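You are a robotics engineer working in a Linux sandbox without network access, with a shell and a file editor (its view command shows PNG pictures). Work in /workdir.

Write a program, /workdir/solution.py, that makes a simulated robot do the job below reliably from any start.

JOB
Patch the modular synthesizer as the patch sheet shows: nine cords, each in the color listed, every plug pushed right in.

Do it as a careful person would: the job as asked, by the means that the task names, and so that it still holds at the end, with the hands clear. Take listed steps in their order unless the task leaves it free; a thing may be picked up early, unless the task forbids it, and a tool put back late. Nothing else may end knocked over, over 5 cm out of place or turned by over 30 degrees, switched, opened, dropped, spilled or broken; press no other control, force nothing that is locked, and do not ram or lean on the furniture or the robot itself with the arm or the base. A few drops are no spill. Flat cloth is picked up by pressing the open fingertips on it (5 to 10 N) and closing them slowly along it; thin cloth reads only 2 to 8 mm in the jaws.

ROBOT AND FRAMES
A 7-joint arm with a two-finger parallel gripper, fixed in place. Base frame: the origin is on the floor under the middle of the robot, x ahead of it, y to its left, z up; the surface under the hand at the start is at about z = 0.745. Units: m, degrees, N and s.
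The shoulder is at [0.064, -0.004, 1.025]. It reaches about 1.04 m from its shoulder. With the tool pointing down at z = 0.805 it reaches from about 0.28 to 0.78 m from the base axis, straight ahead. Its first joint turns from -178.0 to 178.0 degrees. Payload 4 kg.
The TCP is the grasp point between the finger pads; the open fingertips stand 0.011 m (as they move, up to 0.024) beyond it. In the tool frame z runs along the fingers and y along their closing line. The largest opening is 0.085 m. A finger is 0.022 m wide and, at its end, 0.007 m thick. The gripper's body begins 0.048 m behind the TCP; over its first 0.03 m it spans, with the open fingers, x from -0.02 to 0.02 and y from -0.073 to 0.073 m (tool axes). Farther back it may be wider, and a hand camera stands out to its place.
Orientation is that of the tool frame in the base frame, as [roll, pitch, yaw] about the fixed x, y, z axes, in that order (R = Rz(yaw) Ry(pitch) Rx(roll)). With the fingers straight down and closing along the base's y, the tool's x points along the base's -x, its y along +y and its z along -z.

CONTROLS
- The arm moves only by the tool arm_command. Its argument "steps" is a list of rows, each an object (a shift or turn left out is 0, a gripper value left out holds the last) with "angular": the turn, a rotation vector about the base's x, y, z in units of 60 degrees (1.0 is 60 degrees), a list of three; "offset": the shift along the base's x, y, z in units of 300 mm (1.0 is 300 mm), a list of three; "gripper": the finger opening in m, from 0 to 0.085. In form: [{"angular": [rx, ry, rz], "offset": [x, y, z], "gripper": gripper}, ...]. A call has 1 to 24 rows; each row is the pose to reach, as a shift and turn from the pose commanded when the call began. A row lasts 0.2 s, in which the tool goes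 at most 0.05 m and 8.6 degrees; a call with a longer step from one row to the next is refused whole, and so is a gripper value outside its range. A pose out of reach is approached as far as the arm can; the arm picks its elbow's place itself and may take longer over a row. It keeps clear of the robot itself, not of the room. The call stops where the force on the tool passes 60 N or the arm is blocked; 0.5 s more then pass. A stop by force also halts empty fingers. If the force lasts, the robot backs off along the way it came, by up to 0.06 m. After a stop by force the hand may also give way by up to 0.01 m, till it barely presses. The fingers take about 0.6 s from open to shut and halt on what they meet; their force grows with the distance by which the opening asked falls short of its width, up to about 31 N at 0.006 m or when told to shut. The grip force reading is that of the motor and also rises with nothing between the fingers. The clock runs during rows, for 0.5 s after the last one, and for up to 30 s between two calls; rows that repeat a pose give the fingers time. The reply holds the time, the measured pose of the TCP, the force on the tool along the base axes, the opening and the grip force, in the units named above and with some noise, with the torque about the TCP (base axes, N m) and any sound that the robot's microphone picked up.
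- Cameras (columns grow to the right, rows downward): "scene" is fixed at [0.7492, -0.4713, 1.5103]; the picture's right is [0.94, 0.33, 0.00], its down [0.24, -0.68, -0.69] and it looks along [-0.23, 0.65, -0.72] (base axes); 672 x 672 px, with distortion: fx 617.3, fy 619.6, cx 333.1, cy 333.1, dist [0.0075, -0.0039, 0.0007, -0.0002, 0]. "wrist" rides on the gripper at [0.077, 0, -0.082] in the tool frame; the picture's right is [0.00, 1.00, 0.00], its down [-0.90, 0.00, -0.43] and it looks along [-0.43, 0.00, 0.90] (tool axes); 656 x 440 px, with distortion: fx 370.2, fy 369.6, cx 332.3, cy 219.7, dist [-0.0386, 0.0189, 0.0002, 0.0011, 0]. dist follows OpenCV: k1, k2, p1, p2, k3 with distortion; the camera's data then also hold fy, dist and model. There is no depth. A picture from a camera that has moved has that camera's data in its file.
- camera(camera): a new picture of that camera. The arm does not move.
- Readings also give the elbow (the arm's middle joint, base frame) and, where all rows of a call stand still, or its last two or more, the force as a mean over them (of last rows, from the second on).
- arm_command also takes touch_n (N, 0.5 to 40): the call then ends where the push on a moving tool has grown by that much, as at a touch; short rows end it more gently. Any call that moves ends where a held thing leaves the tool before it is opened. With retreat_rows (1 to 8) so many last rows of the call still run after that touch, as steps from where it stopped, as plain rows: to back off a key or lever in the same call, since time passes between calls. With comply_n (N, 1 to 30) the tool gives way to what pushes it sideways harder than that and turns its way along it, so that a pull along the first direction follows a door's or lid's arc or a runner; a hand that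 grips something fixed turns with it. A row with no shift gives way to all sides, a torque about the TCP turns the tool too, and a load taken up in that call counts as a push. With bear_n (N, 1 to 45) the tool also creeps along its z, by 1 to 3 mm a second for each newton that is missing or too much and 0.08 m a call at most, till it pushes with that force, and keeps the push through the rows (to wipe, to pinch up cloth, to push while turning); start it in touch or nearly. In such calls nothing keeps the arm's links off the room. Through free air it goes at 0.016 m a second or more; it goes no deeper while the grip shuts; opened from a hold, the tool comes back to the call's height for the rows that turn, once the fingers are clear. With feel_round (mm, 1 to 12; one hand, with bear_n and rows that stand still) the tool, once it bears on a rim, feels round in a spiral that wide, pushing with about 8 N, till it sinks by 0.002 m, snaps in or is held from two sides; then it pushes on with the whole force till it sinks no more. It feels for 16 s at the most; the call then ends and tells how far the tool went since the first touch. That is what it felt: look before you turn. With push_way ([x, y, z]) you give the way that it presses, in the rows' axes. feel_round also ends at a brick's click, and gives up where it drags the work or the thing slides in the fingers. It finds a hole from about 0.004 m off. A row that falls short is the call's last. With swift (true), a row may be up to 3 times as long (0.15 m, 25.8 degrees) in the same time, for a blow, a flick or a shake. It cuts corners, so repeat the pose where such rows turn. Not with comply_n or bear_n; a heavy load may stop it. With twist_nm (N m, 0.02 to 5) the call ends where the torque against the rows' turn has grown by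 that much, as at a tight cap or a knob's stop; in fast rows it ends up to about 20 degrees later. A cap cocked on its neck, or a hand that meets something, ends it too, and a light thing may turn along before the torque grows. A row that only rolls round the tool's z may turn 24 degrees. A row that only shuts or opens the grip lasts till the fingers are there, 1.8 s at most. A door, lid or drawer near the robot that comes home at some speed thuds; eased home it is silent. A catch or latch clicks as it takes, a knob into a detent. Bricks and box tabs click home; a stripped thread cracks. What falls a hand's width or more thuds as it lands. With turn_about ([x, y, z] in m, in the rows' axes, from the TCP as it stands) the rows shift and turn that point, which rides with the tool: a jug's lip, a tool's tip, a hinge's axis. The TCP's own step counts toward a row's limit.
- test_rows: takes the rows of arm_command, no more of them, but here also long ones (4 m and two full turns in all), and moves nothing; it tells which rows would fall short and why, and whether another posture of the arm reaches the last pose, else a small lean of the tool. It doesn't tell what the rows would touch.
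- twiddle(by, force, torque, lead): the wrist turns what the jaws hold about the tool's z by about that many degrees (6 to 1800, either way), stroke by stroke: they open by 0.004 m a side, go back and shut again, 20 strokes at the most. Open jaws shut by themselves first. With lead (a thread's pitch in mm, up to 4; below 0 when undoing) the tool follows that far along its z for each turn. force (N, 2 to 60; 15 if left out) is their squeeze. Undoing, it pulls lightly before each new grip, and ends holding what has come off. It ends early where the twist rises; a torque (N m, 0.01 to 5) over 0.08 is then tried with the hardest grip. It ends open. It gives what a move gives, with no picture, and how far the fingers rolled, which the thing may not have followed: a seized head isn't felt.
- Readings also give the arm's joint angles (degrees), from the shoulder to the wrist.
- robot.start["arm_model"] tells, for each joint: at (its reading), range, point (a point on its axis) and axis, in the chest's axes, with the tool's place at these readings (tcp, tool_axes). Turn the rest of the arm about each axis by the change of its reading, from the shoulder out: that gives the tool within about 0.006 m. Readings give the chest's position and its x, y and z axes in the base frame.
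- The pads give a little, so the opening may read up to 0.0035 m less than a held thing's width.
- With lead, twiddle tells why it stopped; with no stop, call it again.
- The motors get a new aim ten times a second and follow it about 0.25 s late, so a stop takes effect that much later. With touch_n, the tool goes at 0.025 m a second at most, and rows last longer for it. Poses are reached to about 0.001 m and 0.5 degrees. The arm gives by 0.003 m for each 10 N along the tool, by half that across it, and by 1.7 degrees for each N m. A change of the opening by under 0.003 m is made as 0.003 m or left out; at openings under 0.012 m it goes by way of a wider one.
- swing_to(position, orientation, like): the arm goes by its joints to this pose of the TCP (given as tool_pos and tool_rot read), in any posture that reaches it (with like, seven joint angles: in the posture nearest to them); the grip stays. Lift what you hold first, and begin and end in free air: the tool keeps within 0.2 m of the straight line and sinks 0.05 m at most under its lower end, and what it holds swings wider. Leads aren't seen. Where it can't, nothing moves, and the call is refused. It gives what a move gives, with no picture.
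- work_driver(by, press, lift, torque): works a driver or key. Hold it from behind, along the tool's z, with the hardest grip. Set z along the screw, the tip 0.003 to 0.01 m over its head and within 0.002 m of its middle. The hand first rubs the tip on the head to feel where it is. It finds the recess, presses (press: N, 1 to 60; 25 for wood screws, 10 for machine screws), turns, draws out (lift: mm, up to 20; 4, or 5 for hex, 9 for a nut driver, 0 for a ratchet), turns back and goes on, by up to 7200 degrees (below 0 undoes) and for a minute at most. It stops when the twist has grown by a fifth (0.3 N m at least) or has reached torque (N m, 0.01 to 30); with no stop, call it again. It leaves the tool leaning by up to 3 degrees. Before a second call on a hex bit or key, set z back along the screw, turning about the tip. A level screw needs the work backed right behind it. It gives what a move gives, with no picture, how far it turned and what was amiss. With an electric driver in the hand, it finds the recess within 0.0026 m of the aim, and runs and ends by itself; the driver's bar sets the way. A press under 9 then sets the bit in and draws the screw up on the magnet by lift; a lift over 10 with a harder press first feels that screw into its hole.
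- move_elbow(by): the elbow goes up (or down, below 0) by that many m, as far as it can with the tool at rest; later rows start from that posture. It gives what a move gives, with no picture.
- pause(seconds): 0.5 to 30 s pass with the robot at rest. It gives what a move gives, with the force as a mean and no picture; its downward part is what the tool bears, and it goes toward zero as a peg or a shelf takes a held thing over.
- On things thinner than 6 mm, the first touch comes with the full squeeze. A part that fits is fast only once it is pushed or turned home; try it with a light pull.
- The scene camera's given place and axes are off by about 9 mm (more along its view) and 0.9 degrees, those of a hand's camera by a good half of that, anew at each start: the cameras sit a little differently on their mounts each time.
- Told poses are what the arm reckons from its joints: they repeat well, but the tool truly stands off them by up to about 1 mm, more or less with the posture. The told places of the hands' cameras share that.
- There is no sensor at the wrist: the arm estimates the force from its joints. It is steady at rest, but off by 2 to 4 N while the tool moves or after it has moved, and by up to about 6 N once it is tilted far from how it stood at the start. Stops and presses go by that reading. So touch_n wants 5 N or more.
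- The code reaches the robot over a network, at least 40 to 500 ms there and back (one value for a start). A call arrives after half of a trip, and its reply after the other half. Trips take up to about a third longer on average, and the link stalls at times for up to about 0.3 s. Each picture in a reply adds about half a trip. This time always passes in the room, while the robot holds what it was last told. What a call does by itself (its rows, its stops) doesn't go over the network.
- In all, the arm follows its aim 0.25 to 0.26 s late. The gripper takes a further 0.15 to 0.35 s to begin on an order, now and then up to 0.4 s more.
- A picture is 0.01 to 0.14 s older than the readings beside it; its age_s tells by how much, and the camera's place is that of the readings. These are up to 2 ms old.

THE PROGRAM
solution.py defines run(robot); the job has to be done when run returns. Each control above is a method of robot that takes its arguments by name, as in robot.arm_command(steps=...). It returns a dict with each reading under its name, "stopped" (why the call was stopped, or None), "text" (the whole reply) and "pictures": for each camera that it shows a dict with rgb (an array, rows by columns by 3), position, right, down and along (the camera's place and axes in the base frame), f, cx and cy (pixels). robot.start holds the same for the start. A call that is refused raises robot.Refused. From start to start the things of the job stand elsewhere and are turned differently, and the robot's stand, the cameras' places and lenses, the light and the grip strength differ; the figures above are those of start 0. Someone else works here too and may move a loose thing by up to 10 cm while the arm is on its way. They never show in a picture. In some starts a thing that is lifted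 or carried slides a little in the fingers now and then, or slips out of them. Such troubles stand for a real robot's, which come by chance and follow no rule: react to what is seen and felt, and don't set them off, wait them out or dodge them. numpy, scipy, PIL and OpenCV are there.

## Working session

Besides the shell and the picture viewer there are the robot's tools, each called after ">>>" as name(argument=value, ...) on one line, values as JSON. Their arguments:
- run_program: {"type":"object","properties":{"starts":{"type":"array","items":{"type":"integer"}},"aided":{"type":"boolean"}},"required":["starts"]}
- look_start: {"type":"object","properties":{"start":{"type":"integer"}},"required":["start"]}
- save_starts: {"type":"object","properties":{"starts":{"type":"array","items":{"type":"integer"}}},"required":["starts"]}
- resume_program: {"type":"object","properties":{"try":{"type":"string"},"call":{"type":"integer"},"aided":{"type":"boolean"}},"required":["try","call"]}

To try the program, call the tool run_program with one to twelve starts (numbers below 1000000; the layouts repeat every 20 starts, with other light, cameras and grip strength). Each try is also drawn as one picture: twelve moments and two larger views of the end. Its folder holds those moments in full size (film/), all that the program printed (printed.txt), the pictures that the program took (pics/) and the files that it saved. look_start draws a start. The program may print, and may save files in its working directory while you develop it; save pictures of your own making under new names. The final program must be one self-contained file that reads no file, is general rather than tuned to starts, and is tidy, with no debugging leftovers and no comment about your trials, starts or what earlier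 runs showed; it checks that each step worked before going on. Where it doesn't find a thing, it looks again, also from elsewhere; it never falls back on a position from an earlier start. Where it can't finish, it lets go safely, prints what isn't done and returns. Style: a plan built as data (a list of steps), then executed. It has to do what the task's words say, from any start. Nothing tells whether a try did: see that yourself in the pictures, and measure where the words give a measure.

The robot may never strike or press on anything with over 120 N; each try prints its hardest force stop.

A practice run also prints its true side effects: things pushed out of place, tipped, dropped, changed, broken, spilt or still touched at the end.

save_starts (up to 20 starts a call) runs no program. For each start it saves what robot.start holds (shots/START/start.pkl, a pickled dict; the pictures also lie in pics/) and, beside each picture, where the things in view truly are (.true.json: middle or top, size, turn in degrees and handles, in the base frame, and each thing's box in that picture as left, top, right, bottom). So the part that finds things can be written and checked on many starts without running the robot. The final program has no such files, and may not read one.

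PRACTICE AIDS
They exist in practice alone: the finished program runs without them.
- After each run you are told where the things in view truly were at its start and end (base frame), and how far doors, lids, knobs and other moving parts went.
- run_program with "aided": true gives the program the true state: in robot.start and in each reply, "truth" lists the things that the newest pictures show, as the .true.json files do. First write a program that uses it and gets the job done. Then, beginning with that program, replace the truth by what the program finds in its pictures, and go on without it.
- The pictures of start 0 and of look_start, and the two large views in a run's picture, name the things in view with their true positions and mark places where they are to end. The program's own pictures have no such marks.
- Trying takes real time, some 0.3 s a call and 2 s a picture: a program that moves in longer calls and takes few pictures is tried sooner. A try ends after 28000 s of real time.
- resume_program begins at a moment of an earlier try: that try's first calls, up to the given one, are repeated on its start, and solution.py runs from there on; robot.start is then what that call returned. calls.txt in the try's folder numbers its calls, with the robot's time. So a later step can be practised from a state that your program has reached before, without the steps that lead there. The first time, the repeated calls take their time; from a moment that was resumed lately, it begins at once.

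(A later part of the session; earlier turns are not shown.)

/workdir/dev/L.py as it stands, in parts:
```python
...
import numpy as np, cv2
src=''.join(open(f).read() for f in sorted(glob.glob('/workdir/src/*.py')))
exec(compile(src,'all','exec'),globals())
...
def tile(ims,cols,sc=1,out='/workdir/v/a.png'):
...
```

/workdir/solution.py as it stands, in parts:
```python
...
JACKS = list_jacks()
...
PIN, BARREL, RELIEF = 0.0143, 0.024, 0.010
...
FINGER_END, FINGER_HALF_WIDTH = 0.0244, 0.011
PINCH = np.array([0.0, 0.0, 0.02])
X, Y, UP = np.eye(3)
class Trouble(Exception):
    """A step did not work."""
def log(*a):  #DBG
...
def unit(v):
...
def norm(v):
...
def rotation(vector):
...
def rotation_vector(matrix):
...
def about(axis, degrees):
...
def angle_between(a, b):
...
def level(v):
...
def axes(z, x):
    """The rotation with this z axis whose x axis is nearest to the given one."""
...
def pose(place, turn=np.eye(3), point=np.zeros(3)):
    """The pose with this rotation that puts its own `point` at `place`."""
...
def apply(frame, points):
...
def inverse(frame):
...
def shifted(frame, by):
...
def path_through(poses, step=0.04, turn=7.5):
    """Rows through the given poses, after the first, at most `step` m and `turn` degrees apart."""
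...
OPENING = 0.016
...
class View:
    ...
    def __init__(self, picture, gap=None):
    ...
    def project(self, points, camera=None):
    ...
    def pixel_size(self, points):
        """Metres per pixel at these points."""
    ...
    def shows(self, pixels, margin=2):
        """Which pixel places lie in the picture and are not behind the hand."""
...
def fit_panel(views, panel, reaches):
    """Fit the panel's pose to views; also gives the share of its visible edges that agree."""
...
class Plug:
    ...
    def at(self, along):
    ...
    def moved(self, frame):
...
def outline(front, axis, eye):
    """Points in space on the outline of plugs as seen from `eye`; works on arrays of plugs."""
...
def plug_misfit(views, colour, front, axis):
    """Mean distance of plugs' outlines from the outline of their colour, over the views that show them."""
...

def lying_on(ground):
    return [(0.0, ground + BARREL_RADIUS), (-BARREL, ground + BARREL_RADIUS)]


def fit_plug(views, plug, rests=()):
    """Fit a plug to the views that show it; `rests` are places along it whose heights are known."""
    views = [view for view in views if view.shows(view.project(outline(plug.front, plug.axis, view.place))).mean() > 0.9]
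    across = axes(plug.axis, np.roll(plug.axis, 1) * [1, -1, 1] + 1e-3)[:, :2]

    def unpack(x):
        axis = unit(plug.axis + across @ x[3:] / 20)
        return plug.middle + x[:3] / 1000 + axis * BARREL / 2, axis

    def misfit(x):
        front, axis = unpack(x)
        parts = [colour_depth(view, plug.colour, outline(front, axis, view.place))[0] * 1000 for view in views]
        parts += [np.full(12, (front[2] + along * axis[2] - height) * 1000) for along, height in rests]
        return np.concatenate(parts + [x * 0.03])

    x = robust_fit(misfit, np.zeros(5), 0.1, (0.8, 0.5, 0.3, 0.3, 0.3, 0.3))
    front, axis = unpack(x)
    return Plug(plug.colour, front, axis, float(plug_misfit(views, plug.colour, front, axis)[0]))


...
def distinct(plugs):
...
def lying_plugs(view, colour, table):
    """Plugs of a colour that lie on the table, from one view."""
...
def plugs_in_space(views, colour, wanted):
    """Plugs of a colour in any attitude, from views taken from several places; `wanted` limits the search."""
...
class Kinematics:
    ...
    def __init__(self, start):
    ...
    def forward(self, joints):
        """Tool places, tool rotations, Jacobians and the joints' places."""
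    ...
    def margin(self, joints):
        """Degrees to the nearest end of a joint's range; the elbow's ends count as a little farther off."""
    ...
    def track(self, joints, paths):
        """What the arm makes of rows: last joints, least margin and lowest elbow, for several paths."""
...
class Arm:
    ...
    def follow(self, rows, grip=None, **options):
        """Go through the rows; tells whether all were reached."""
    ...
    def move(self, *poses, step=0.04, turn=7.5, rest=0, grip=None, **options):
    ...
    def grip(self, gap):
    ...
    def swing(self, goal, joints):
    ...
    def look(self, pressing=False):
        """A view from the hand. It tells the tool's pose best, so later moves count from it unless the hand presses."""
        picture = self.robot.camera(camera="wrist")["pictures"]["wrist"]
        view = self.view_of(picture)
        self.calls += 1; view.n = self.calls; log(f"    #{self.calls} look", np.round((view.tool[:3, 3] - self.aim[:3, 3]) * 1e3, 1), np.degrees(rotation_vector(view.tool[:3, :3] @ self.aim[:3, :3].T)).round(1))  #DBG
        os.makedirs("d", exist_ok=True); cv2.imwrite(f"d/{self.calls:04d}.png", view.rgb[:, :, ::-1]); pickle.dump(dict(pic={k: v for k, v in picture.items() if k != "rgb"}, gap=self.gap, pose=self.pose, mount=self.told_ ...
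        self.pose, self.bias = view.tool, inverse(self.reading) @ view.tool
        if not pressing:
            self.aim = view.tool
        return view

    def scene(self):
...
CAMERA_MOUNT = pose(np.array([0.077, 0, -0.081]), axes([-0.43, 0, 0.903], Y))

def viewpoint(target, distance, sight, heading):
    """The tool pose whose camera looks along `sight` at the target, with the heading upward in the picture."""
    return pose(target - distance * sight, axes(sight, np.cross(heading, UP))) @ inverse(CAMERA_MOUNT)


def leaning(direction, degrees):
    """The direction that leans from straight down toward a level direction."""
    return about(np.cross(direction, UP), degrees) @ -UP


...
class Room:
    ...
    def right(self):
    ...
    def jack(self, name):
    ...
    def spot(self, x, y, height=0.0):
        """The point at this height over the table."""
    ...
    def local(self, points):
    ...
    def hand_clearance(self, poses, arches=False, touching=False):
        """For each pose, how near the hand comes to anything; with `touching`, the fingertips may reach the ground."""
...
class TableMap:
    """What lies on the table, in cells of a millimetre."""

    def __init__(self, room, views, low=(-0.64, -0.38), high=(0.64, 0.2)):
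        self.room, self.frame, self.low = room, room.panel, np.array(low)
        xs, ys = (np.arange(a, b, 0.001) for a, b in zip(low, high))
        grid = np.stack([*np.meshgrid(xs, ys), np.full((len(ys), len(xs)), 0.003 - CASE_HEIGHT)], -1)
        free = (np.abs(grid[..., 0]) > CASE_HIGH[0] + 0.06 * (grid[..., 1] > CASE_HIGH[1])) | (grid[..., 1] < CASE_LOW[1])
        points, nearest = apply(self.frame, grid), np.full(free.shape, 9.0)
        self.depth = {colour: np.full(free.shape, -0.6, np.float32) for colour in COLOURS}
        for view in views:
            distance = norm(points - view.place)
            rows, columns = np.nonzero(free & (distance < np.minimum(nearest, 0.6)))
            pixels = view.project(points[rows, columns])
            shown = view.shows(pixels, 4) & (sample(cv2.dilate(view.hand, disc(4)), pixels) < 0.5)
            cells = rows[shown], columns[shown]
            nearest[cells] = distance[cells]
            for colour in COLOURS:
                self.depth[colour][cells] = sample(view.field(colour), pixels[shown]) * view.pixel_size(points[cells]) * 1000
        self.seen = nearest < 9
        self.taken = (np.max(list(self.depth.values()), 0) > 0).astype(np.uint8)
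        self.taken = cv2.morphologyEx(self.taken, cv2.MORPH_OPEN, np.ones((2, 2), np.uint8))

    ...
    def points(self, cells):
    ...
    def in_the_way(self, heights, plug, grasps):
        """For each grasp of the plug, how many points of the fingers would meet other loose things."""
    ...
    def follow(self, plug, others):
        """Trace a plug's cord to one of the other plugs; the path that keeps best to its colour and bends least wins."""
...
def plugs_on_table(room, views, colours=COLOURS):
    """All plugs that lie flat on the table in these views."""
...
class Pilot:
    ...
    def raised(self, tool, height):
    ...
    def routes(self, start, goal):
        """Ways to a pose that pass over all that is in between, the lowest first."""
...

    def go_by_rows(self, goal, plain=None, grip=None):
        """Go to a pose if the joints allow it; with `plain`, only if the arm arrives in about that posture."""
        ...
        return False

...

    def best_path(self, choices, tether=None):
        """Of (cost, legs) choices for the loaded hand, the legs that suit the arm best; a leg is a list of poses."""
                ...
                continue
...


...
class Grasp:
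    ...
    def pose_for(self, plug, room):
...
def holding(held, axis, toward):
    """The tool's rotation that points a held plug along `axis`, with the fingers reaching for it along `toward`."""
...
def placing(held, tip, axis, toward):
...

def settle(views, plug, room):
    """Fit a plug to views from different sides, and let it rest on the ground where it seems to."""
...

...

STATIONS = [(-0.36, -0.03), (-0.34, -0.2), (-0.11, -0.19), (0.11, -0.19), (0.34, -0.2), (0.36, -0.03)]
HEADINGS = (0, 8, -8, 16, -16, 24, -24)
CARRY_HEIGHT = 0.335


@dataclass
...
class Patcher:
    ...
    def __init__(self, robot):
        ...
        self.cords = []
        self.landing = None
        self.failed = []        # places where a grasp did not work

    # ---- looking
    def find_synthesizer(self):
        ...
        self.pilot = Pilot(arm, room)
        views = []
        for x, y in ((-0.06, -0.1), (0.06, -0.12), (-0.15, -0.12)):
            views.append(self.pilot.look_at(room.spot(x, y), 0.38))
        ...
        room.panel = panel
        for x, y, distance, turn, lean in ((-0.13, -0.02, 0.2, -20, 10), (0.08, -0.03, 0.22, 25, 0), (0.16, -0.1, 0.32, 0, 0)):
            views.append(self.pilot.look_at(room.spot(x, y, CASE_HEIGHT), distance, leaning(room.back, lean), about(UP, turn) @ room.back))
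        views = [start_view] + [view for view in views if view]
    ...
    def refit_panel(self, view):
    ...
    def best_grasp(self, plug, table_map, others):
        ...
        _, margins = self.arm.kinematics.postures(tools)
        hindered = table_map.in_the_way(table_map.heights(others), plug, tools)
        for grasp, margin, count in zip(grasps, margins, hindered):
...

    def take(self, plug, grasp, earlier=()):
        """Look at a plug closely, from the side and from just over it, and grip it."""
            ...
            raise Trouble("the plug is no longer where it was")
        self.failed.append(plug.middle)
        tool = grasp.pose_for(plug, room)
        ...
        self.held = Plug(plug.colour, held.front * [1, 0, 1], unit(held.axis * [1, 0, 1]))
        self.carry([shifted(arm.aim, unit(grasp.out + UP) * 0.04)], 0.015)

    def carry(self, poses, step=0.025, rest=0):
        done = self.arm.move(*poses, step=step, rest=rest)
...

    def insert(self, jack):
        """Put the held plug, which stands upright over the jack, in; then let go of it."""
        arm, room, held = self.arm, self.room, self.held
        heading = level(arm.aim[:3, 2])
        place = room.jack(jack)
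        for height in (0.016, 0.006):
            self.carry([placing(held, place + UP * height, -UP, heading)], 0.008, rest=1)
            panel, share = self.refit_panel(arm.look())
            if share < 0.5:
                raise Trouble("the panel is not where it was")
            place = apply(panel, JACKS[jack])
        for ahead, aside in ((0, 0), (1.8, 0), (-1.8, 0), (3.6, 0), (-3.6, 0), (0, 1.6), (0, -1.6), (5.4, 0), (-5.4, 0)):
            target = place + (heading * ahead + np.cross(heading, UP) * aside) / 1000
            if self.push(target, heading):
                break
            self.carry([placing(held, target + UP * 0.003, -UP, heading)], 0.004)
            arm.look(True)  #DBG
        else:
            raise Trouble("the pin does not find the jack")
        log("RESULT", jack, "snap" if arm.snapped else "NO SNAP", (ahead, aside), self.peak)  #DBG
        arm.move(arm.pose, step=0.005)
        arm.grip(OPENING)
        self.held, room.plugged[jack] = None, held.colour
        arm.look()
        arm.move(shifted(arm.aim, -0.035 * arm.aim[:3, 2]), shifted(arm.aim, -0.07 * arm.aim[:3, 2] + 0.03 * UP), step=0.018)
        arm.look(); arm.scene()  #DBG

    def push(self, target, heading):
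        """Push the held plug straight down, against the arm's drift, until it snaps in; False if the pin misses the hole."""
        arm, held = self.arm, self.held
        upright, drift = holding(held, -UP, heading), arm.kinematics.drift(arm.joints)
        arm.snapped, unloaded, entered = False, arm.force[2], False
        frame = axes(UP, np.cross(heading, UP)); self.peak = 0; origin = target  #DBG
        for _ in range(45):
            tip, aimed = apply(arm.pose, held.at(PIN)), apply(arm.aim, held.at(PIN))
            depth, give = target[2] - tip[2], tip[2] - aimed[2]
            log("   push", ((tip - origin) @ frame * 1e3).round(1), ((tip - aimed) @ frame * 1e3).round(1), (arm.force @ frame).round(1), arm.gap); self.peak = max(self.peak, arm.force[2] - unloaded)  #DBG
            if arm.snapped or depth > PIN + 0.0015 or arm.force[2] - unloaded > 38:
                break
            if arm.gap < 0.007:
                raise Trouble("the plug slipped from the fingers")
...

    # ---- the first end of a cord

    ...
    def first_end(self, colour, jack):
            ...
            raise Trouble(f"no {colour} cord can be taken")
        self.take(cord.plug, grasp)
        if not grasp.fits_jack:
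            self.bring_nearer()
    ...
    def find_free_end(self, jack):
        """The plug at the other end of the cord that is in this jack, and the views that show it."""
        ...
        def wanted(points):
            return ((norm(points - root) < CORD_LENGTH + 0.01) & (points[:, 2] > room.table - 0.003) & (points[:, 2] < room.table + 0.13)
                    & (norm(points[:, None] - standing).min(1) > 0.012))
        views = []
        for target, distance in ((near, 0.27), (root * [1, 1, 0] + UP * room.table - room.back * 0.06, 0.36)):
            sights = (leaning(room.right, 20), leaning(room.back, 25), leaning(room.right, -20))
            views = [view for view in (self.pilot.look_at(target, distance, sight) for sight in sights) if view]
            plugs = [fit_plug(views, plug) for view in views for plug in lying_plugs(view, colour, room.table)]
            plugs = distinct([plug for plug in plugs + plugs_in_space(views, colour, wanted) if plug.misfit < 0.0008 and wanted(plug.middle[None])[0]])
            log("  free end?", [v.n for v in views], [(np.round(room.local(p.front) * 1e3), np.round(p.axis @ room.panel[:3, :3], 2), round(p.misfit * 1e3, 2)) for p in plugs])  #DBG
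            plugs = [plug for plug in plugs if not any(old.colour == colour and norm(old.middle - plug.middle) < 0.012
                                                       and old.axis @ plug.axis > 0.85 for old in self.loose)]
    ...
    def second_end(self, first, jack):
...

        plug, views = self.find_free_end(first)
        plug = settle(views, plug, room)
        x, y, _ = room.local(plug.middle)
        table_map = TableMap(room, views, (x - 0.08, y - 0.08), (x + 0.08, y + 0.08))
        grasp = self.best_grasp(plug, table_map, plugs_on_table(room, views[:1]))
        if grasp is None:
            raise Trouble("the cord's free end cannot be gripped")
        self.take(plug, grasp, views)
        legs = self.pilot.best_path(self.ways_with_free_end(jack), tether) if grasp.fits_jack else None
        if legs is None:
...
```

View /workdir/v/a.png

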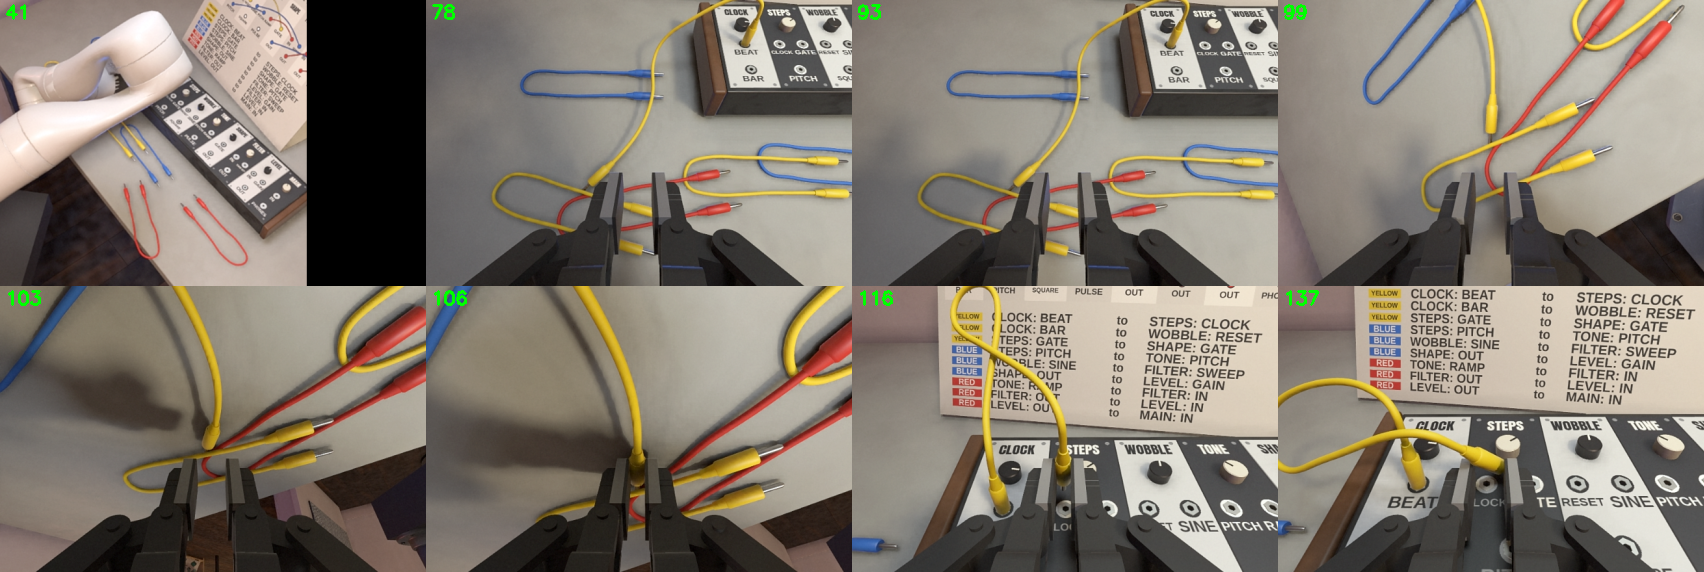

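```bash
cd /workdir; cat > dev/ed.py <<'E'
import glob
def where(a):
    fs=[f for f in sorted(glob.glob('/workdir/src/*.py')) if a in open(f).read()]
    assert len(fs)==1,(a,fs); s=open(fs[0]).read(); assert s.count(a)==1,(a,s.count(a)); return fs[0],s
def sub(a,b):
    f,s=where(a); open(f,'w').write(s.replace(a,b))
def cut(a,z,b):
    """replace from marker a up to (not including) marker z; z=None: to the end of the file"""
    f,s=where(a); i=s.index(a); j=len(s) if z is None else s.index(z,i+1); open(f,'w').write(s[:i]+b+s[j:])
E
cd dev; python - <<'E'
from ed import *
cut("    def go_by_rows(","    def best_path(",'''    def rows_to(self, goal, untwisted=True):
        """Rows to a pose that the joints allow, or None; if `untwisted`, the arm has to arrive in a plain posture."""
        for rows in self.routes(self.arm.aim, goal):
            (joints,), (margin,), (elbow,) = self.kinematics.track(self.arm.joints, [rows])
            plain = np.all(np.abs(joints[[2, 4]]) < np.radians([55, 105])) and self.kinematics.margin(joints) > 5
            if margin > min(2.5, self.kinematics.margin(self.arm.joints) - 1) and elbow > self.room.table + 0.25 and (plain or not untwisted):
                return np.concatenate([rows, rows[-1:]])
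        return None

    def swing_over(self, goal):
        """Swing by the joints to a high place from which the goal can be reached; tells whether that worked."""
        place, stages = apply(goal, PINCH), []
        (posture,), _ = self.kinematics.postures([goal])
        for inward, tilt, height in itertools.product((0, 0.1, 0.2, -0.1), (0, 20, -20), (0.27, 0.22)):
            x, y, _ = self.room.local(place - inward * self.outward(place))
            turn = about(np.cross(self.outward(place), UP), tilt) @ goal[:3, :3]
            stages.append(pose(self.room.spot(x, min(y, -0.13), height), turn, PINCH))
        postures, margins, _ = self.kinematics.track(posture, [path_through([goal, self.raised(goal, 0.12), stage]) for stage in stages])
        usable = [k for k in range(len(stages)) if margins[k] > 3]
        return any(self.arm.swing(stages[k], postures[k]) for k in usable[:5:2])

    def swing_home(self):
        """Swing to a high posture with a nearly straight wrist, from which any other is easy to reach."""
        toward = self.room.panel[:3, 3]
        for wrist, elbow in ((15, 130), (0, 120), (35, 120)):
            joints = np.append(np.arctan2(toward[1], toward[0]), np.radians([-15, 0, elbow, 0, wrist, 0]))
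            place, turn, _, _ = self.kinematics.forward(joints[None])
            if self.arm.swing(pose(place[0], turn[0]), joints):
                return

    def travel(self, goal, grip=None):
        """Take the empty hand to a pose; a twisted arm is straightened out on the way."""
        for attempt in range(4):
            rows = self.rows_to(goal, untwisted=attempt == 0)
            if rows is not None and self.arm.follow(rows, grip):
                return
            if attempt < 3:
                self.arm.move(self.raised(self.arm.aim, 0.24), grip=grip)
                if self.arm.pose[2, 3] > self.room.table + 0.17 and not self.swing_over(goal):
                    self.swing_home()
        raise Trouble("the arm finds no way to its goal")

    def look_from(self, viewpoints):
        """A view from one of the first of these poses that are free and within reach, or None."""
        _, margins = self.kinematics.postures(viewpoints)
        free = (tool for tool, margin in zip(viewpoints, margins)
                if margin > 10 and self.room.hand_clearance([tool], arches=True)[0] > 0.012)
        free = list(itertools.islice(free, 4))
        if not free:
            return None
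        self.travel(next((tool for tool in free if self.rows_to(tool) is not None), free[0]), OPENING)
        return self.arm.look()

    def look_at(self, target, distance, heading=None, lean=0, aside=0.0):
        """A view of a place from about this distance; the camera leans along the heading and stands `aside` to its right."""
        outward = self.outward(target)
        heading = self.room.back if heading is None else heading
        viewpoints = []
        for more, farther, turn in itertools.product((0, 12, -12, 24, -24, 36, 48), (1, 1.2, 1.45), (0, -25, 25, -50, 50)):
            sight = about(np.cross(outward, UP), more) @ leaning(about(UP, turn) @ heading, lean)
            tool = viewpoint(target, distance * farther, sight, about(UP, turn) @ heading)
            viewpoints.append((abs(more) / 12 + 6 * farther + abs(turn) / 25, shifted(tool, np.cross(heading, UP) * aside * farther)))
        return self.look_from([tool for _, tool in sorted(viewpoints, key=lambda item: item[0])])

''')
cut("def viewpoint(","def leaning(",'''def viewpoint(target, distance, sight, heading):
    """The tool pose whose camera looks along `sight`, with the heading upward in the picture and the target above the fingers."""
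    turn = axes(sight, np.cross(heading, UP))
    return pose(target, turn, distance * np.array([0, -0.12, 1])) @ inverse(CAMERA_MOUNT)


''')
sub("distance, leaning(room.back, lean), about(UP, turn) @ room.back))","distance, about(UP, turn) @ room.back, lean))")
sub("STATIONS = [(-0.36, -0.03), (-0.34, -0.2), (-0.11, -0.19), (0.11, -0.19), (0.34, -0.2), (0.36, -0.03)]","STATIONS = [(-0.36, 0.0), (-0.34, -0.18), (-0.11, -0.17), (0.11, -0.17), (0.34, -0.18), (0.36, 0.0)]")
sub("((-0.06, -0.1), (0.06, -0.12), (-0.15, -0.12))","((-0.06, -0.05), (0.06, -0.08), (-0.15, -0.08))")
sub("((-0.13, -0.02, 0.2, -20, 10), (0.08, -0.03, 0.22, 25, 0), (0.16, -0.1, 0.32, 0, 0))","((-0.13, 0.0, 0.2, -20, 10), (0.08, 0.0, 0.22, 25, 0), (0.16, -0.06, 0.32, 0, 0))")
sub('''        picture = self.robot.camera(camera="wrist")["pictures"]["wrist"]
''','''        reply = self.robot.camera(camera="wrist")
        self.snapped |= "snap" in reply["text"]
        picture = reply["pictures"]["wrist"]
''')
cut("def settle(",None,'''def spread(views, plug):
    """The widest angle, round a plug's axis, between views that show it."""
    sights = [np.cross(view.place - plug.middle, plug.axis) for view in views if shows_plug(view, plug)]
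    return max((angle_between(a, b) for a in sights for b in sights), default=0.0)


def settle(views, plug, room):
    """Fit a plug to views from different sides, and let it rest on the ground where it seems to."""
    others = plugs_in_space(views, plug.colour, lambda points: norm(points - plug.middle) < 0.02)
    free = min([fit_plug(views, plug), *others], key=lambda fit: fit.misfit + 0.002 * norm(fit.middle - plug.middle))
    ground = room.ground(free.middle)
    supports = [(0.0125, ground + 0.00175), *lying_on(ground)]
    gaps = [free.at(along)[2] - height for along, height in supports]
    log("  free fit", [v.n for v in views if shows_plug(v, free)], "gaps", (np.array(gaps) * 1e3).round(1), "tilt %.1f misfit %.2f spread %.0f" % (np.degrees(np.arcsin(free.axis[2])), free.misfit * 1e3, spread(views, free)))  #DBG
    if min(gaps) > 0.003:
        return free
    flat = abs(free.axis[2]) < np.sin(np.radians(3.5))
    return fit_plug(views, free, supports[1:] if flat else [supports[np.argmin(gaps)]])
''')
sub('''def lying_on(ground):''','''def shows_plug(view, plug):
    return view.shows(view.project(outline(plug.front, plug.axis, view.place))).mean() > 0.9


def lying_on(ground):''')
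sub("views = [view for view in views if view.shows(view.project(outline(plug.front, plug.axis, view.place))).mean() > 0.9]","views = [view for view in views if shows_plug(view, plug)]")
cut("    def take(self, plug, grasp","        self.failed.append(plug.middle)",'''    def examine(self, plug, grasp):
        """Look at a plug closely, from both sides; gives its pose and the views."""
        tool = grasp.pose_for(plug, self.room)
        heading, views = level(tool[:3, 0] + tool[:3, 2]), []
        for aside, lean in ((0.065, -20), (-0.065, -20), (0.1, 0), (-0.1, 0)):
            views += [view for view in [self.pilot.look_at(plug.middle, 0.19, heading, lean, aside)] if view]
            if len(views) > 1:
                fitted = settle(views, plug, self.room)
                if fitted.misfit < GOOD_FIT and spread(views, fitted) > 18:
                    return fitted, views
        self.failed.append(plug.middle)
        raise Trouble("the plug is not to be made out where it was")

    def take(self, plug, grasp):
        """Look at a plug closely, choose the grasp anew and grip it; gives the grasp."""
        arm, room = self.arm, self.room
        plug, views = self.examine(plug, grasp)
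        x, y, _ = room.local(plug.middle)
        around = TableMap(room, views, (x - 0.08, y - 0.08), (x + 0.08, y + 0.08), plug)
        grasp = self.best_grasp(plug, around, [other for other in plugs_on_table(room, views) if norm(other.middle - plug.middle) > 0.008])
        if grasp is None:
            self.failed.append(plug.middle)
            raise Trouble("the plug cannot be gripped")
        self.pilot.travel(shifted(grasp.pose_for(plug, room), grasp.out * 0.035), OPENING)
        near = arm.look()
        plug = settle(views + [near], plug, room)
        log("  take", (room.local(plug.front) * 1e3).round(), (plug.axis @ room.panel[:3, :3]).round(2), "misfit %.2f near %.2f" % (plug.misfit * 1e3, plug_misfit([near], plug.colour, plug.front, plug.axis)[0] * 1e3), grasp.slant, grasp.camera, grasp.out.round(2), grasp.cost)  #DBG
        if shows_plug(near, plug) and plug_misfit([near], plug.colour, plug.front, plug.axis)[0] > 2 * GOOD_FIT:
            raise Trouble("the plug is no longer where it was")
''')
sub('''        self.carry([shifted(arm.aim, unit(grasp.out + UP) * 0.04)], 0.015)
''','''        self.carry([shifted(arm.aim, unit(grasp.out + UP) * 0.04)], 0.015)
        return grasp
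''')
sub("CARRY_HEIGHT = 0.335\n","CARRY_HEIGHT = 0.335\nGOOD_FIT = 0.00045\n")
sub("        self.take(cord.plug, grasp)\n        if not grasp.fits_jack:","        if not self.take(cord.plug, grasp).fits_jack:")
sub("def __init__(self, room, views, low=(-0.64, -0.38), high=(0.64, 0.2)):","def __init__(self, room, views, low=(-0.64, -0.38), high=(0.64, 0.2), without=None):")
sub('''            cells = rows[shown], columns[shown]
''','''            if without is not None:
                spine = view.project(without.at(np.linspace(-0.05, 0, 26)))
                shown &= norm(pixels[:, None] - spine).min(1) * view.pixel_size(without.middle) > 0.006
            cells = rows[shown], columns[shown]
''')
cut("    def insert(self, jack):","    # ---- the first end of a cord",'''    def insert(self, jack):
        """Put the held plug, which stands upright over the jack, in; then let go of it."""
        arm, room = self.arm, self.room
        heading, place = level(arm.aim[:3, 2]), room.jack(jack)
        for height in (0.016, 0.007):
            self.carry([placing(self.held, place + UP * height, -UP, heading)], 0.008, rest=1)
            panel, share = self.refit_panel(arm.look())
            if share < 0.5:
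                raise Trouble("the panel is not where it was")
            place = apply(panel, JACKS[jack])
        surface = None
        for ahead, aside in SEARCH:
            target = place + (heading * ahead + np.cross(heading, UP) * aside) / 1000 - UP * (surface or 0)
            depth = self.feel_for_hole(target, heading, 0.0024 if surface is None else 0.0018)
            if depth > 0.007:
                break
            surface = depth if surface is None else surface + min(depth, 0)
            self.carry([placing(self.held, target + UP * (0.004 - min(depth, 0)), -UP, heading)], 0.004)
            arm.look(True)  #DBG
        else:
            raise Trouble("the pin does not find the jack")
        load = self.press(self.held, 20, 0.0125 - depth)
        log("RESULT", jack, "snap" if arm.snapped else "NO SNAP", (ahead, aside), "load %.1f" % load, "surface", surface)  #DBG
        if not arm.snapped and load < 13:
            self.carry([placing(self.held, place + UP * 0.03, -UP, heading)], 0.008)
            raise Trouble("the plug gave way in the fingers")
        room.plugged[jack], self.held = self.held.colour, None
        self.release()
        if not arm.snapped:
            self.press_home(jack, place, heading)
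        arm.move(shifted(arm.aim, -0.035 * arm.aim[:3, 2]), shifted(arm.aim, -0.07 * arm.aim[:3, 2] + 0.03 * UP), step=0.018)
        log("SEAT", jack, self.stands_out(jack, [arm.look()])); arm.scene()  #DBG

    def step_down(self, plug, target, upright, gain):
        """Lower a held plug by 2 mm, keeping it upright over the target although the arm gives and drifts under the load."""
        arm = self.arm
        tip, aimed = apply(arm.pose, plug.at(PIN)), apply(arm.aim, plug.at(PIN))
        drift = arm.kinematics.drift(arm.joints) * 0.8 * (tip[2] - aimed[2] > 0.0015)
        turn = rotation(0.7 * rotation_vector(upright @ arm.pose[:3, :3].T)) @ arm.aim[:3, :3]
        arm.move(pose(aimed + gain * (target - tip) * [1, 1, 0] - (UP + drift) * 0.002, turn, plug.at(PIN)))
        tip, aimed = apply(arm.pose, plug.at(PIN)), apply(arm.aim, plug.at(PIN))
        frame = axes(UP, np.cross(level(upright[:, 2]), UP)); log("   push", ((tip - target) @ frame * 1e3).round(1), ((tip - aimed) @ frame * 1e3).round(1), (arm.force @ frame).round(1), arm.gap)  #DBG
        return target[2] - tip[2], tip[2] - aimed[2]

    def wiggle(self):
        """Circle a little under the load, which frees a pin that binds in its jack."""
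        angles = np.linspace(0, 2 * np.pi, 9)
        circle = [shifted(self.arm.aim, 0.0025 * np.array([np.cos(angle), np.sin(angle), 0])) for angle in angles]
        self.arm.follow(circle + [self.arm.aim])

    def feel_for_hole(self, target, heading, rim):
        """Lower the held plug until it stops or is well in, and give its depth; only past `rim` is it pushed with some force."""
        arm, upright = self.arm, holding(self.held, -UP, heading)
        arm.snapped, self.unloaded = False, arm.force[2]
        for _ in range(25):
            depth, give = self.step_down(self.held, target, upright, 0.45)
            if arm.gap < 0.007:
                raise Trouble("the plug slipped from the fingers")
            if depth > 0.007 or give > (0.0028 if depth < rim else 0.0105):
                break
            if give > 0.007:
                self.wiggle()
        return depth

    def press(self, plug, limit, travel):
        """Push a gripped plug down until it snaps in, the load passes `limit` or the hand has gone `travel`; gives the highest load."""
        arm, gap, highest = self.arm, self.arm.gap, 0.0
        target, upright = apply(arm.pose, plug.at(PIN)), holding(plug, -UP, level(arm.pose[:3, 2]))
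        for _ in range(40):
            depth, _ = self.step_down(plug, target, upright, 0.45)
            highest = max(highest, arm.force[2] - self.unloaded)
            if arm.snapped or depth > travel or abs(arm.gap - gap) > 0.002:
                break
            if highest > 12:
                self.wiggle()
            if arm.snapped or highest > limit:
                break
        return highest

    def release(self):
        """Take the load off a plug in its jack, and open the fingers."""
        self.arm.move(self.arm.pose, step=0.005)
        self.arm.grip(OPENING)
        self.arm.look()

    def press_home(self, jack, place, heading):
        """Push a plug that stands in its jack right in: the fingers close on its strain relief and bear on the barrel's rim."""
        arm = self.arm
        plug = Plug(self.room.plugged[jack], place + UP * 0.005, -UP)
        turn = axes(leaning(heading, 74), UP)
        tool = pose(plug.at(-BARREL - 0.003) + heading * 0.007, turn, np.array([-FINGER_HALF_WIDTH, 0, FINGER_END]))
        arm.move(shifted(arm.aim, UP * 0.004), tool, step=0.008, turn=4, rest=1)
        arm.look()
        arm.move(tool, rest=1)
        arm.grip(0.0)
        self.unloaded = arm.force[2]
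        log("  relief", arm.gap); arm.look(True)  #DBG
        load = 0  #DBG
        if 0.003 < arm.gap < 0.0108:
            load = self.press(plug.moved(inverse(arm.pose)), 42, 0.014)
        log("RESULT2", jack, "snap" if arm.snapped else "NO SNAP", "load %.1f" % load, arm.gap); arm.look(True)  #DBG
        self.release()

    def stands_out(self, jack, views):
        """How far the plug in a jack stands out, and how well the views fit that."""
        panel, share = fit_panel(views, self.room.panel, (0.003, 0.0015))
        heights = np.arange(-0.003, 0.0121, 0.0005)
        fronts = apply(panel if share > 0.5 else self.room.panel, JACKS[jack]) + np.outer(heights, UP)
        misfits, _ = plug_misfit(views, self.room.plugged[jack], fronts, np.tile(-UP, (len(heights), 1)))
        return heights[misfits.argmin()], misfits.min()

''')
sub("GOOD_FIT = 0.00045\n","""GOOD_FIT = 0.00045
# Where a pin feels for its jack, in mm ahead of and beside the place that the pictures give.
SEARCH = [(0, 0), (1.8, 0), (-1.8, 0), (3.6, 0), (-3.6, 0), (0.9, 1.6), (0.9, -1.6), (5.4, 0), (-5.4, 0), (-0.9, 1.6), (-0.9, -1.6),
          (7.2, 0), (-7.2, 0)]
""")
sub("        self.landing = None\n","        self.landing = None\n        self.unloaded = 0.0     # the upward force reading before a push\n")
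cut("        views = []\n        for target, distance in ((near","            log(\"  free end?\"",'''        for target, distance in ((near, 0.27), (root * [1, 1, 0] + UP * room.table - room.back * 0.06, 0.36)):
            views = [self.pilot.look_at(target, distance, lean=lean, aside=aside * distance) for lean, aside in ((0, -0.3), (22, 0), (0, 0.3))]
            views = [view for view in views if view]
            plugs = [fit_plug(views, plug) for view in views for plug in lying_plugs(view, colour, room.table)]
            plugs = distinct([plug for plug in plugs + plugs_in_space(views, colour, wanted)
                              if plug.misfit < 0.0006 and wanted(plug.at(np.array([-BARREL, 0]))).all() and spread(views, plug) > 8])
''')
sub("(points[:, 2] > room.table - 0.003)","(points[:, 2] > room.table)")
sub('''[(np.round(room.local(p.front) * 1e3), np.round(p.axis @ room.panel[:3, :3], 2), round(p.misfit * 1e3, 2)) for p in plugs])''','''*[f"{np.round(room.local(p.front) * 1e3)}{np.round(p.axis @ room.panel[:3, :3], 1)}{p.misfit * 1e3:.2f}" for p in plugs])''')
cut("        plug, views = self.find_free_end(first)","        legs = self.pilot.best_path(self.ways_with_free_end",'''        plug, views = self.find_free_end(first)
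        grasp = self.best_grasp(plug, None, [])
        if grasp is None:
            raise Trouble("the cord's free end cannot be gripped")
        grasp = self.take(plug, grasp)
''')
sub("hindered = table_map.in_the_way(table_map.heights(others), plug, tools)","hindered = table_map.in_the_way(table_map.heights(others), plug, tools) if table_map else np.zeros(len(tools))")
E
cd ..; cat > dev/rep.sh <<'E'
#!/bin/bash
# rep.sh run [pattern]
for d in /workdir/runs/$(printf %03d $1)_start*; do echo "== ${d##*_}"; grep -E "${2:-^(TROUBLE|RESULT|SEAT)}" $d/log.txt | tr -s ' ' | cut -c1-${W:-150}; tail -n 3 $d/printed.txt | grep -v "^done" | cut -c1-200; done
E
chmod +x dev/rep.sh; sed -i 's/^NCORDS = .*/NCORDS = 3/' dev/e9.py; cat src/*.py dev/e9.py > solution.py; python -c "import solution"; python -m pyflakes solution.py 2>/dev/null | head
```

```text
(no output)
```

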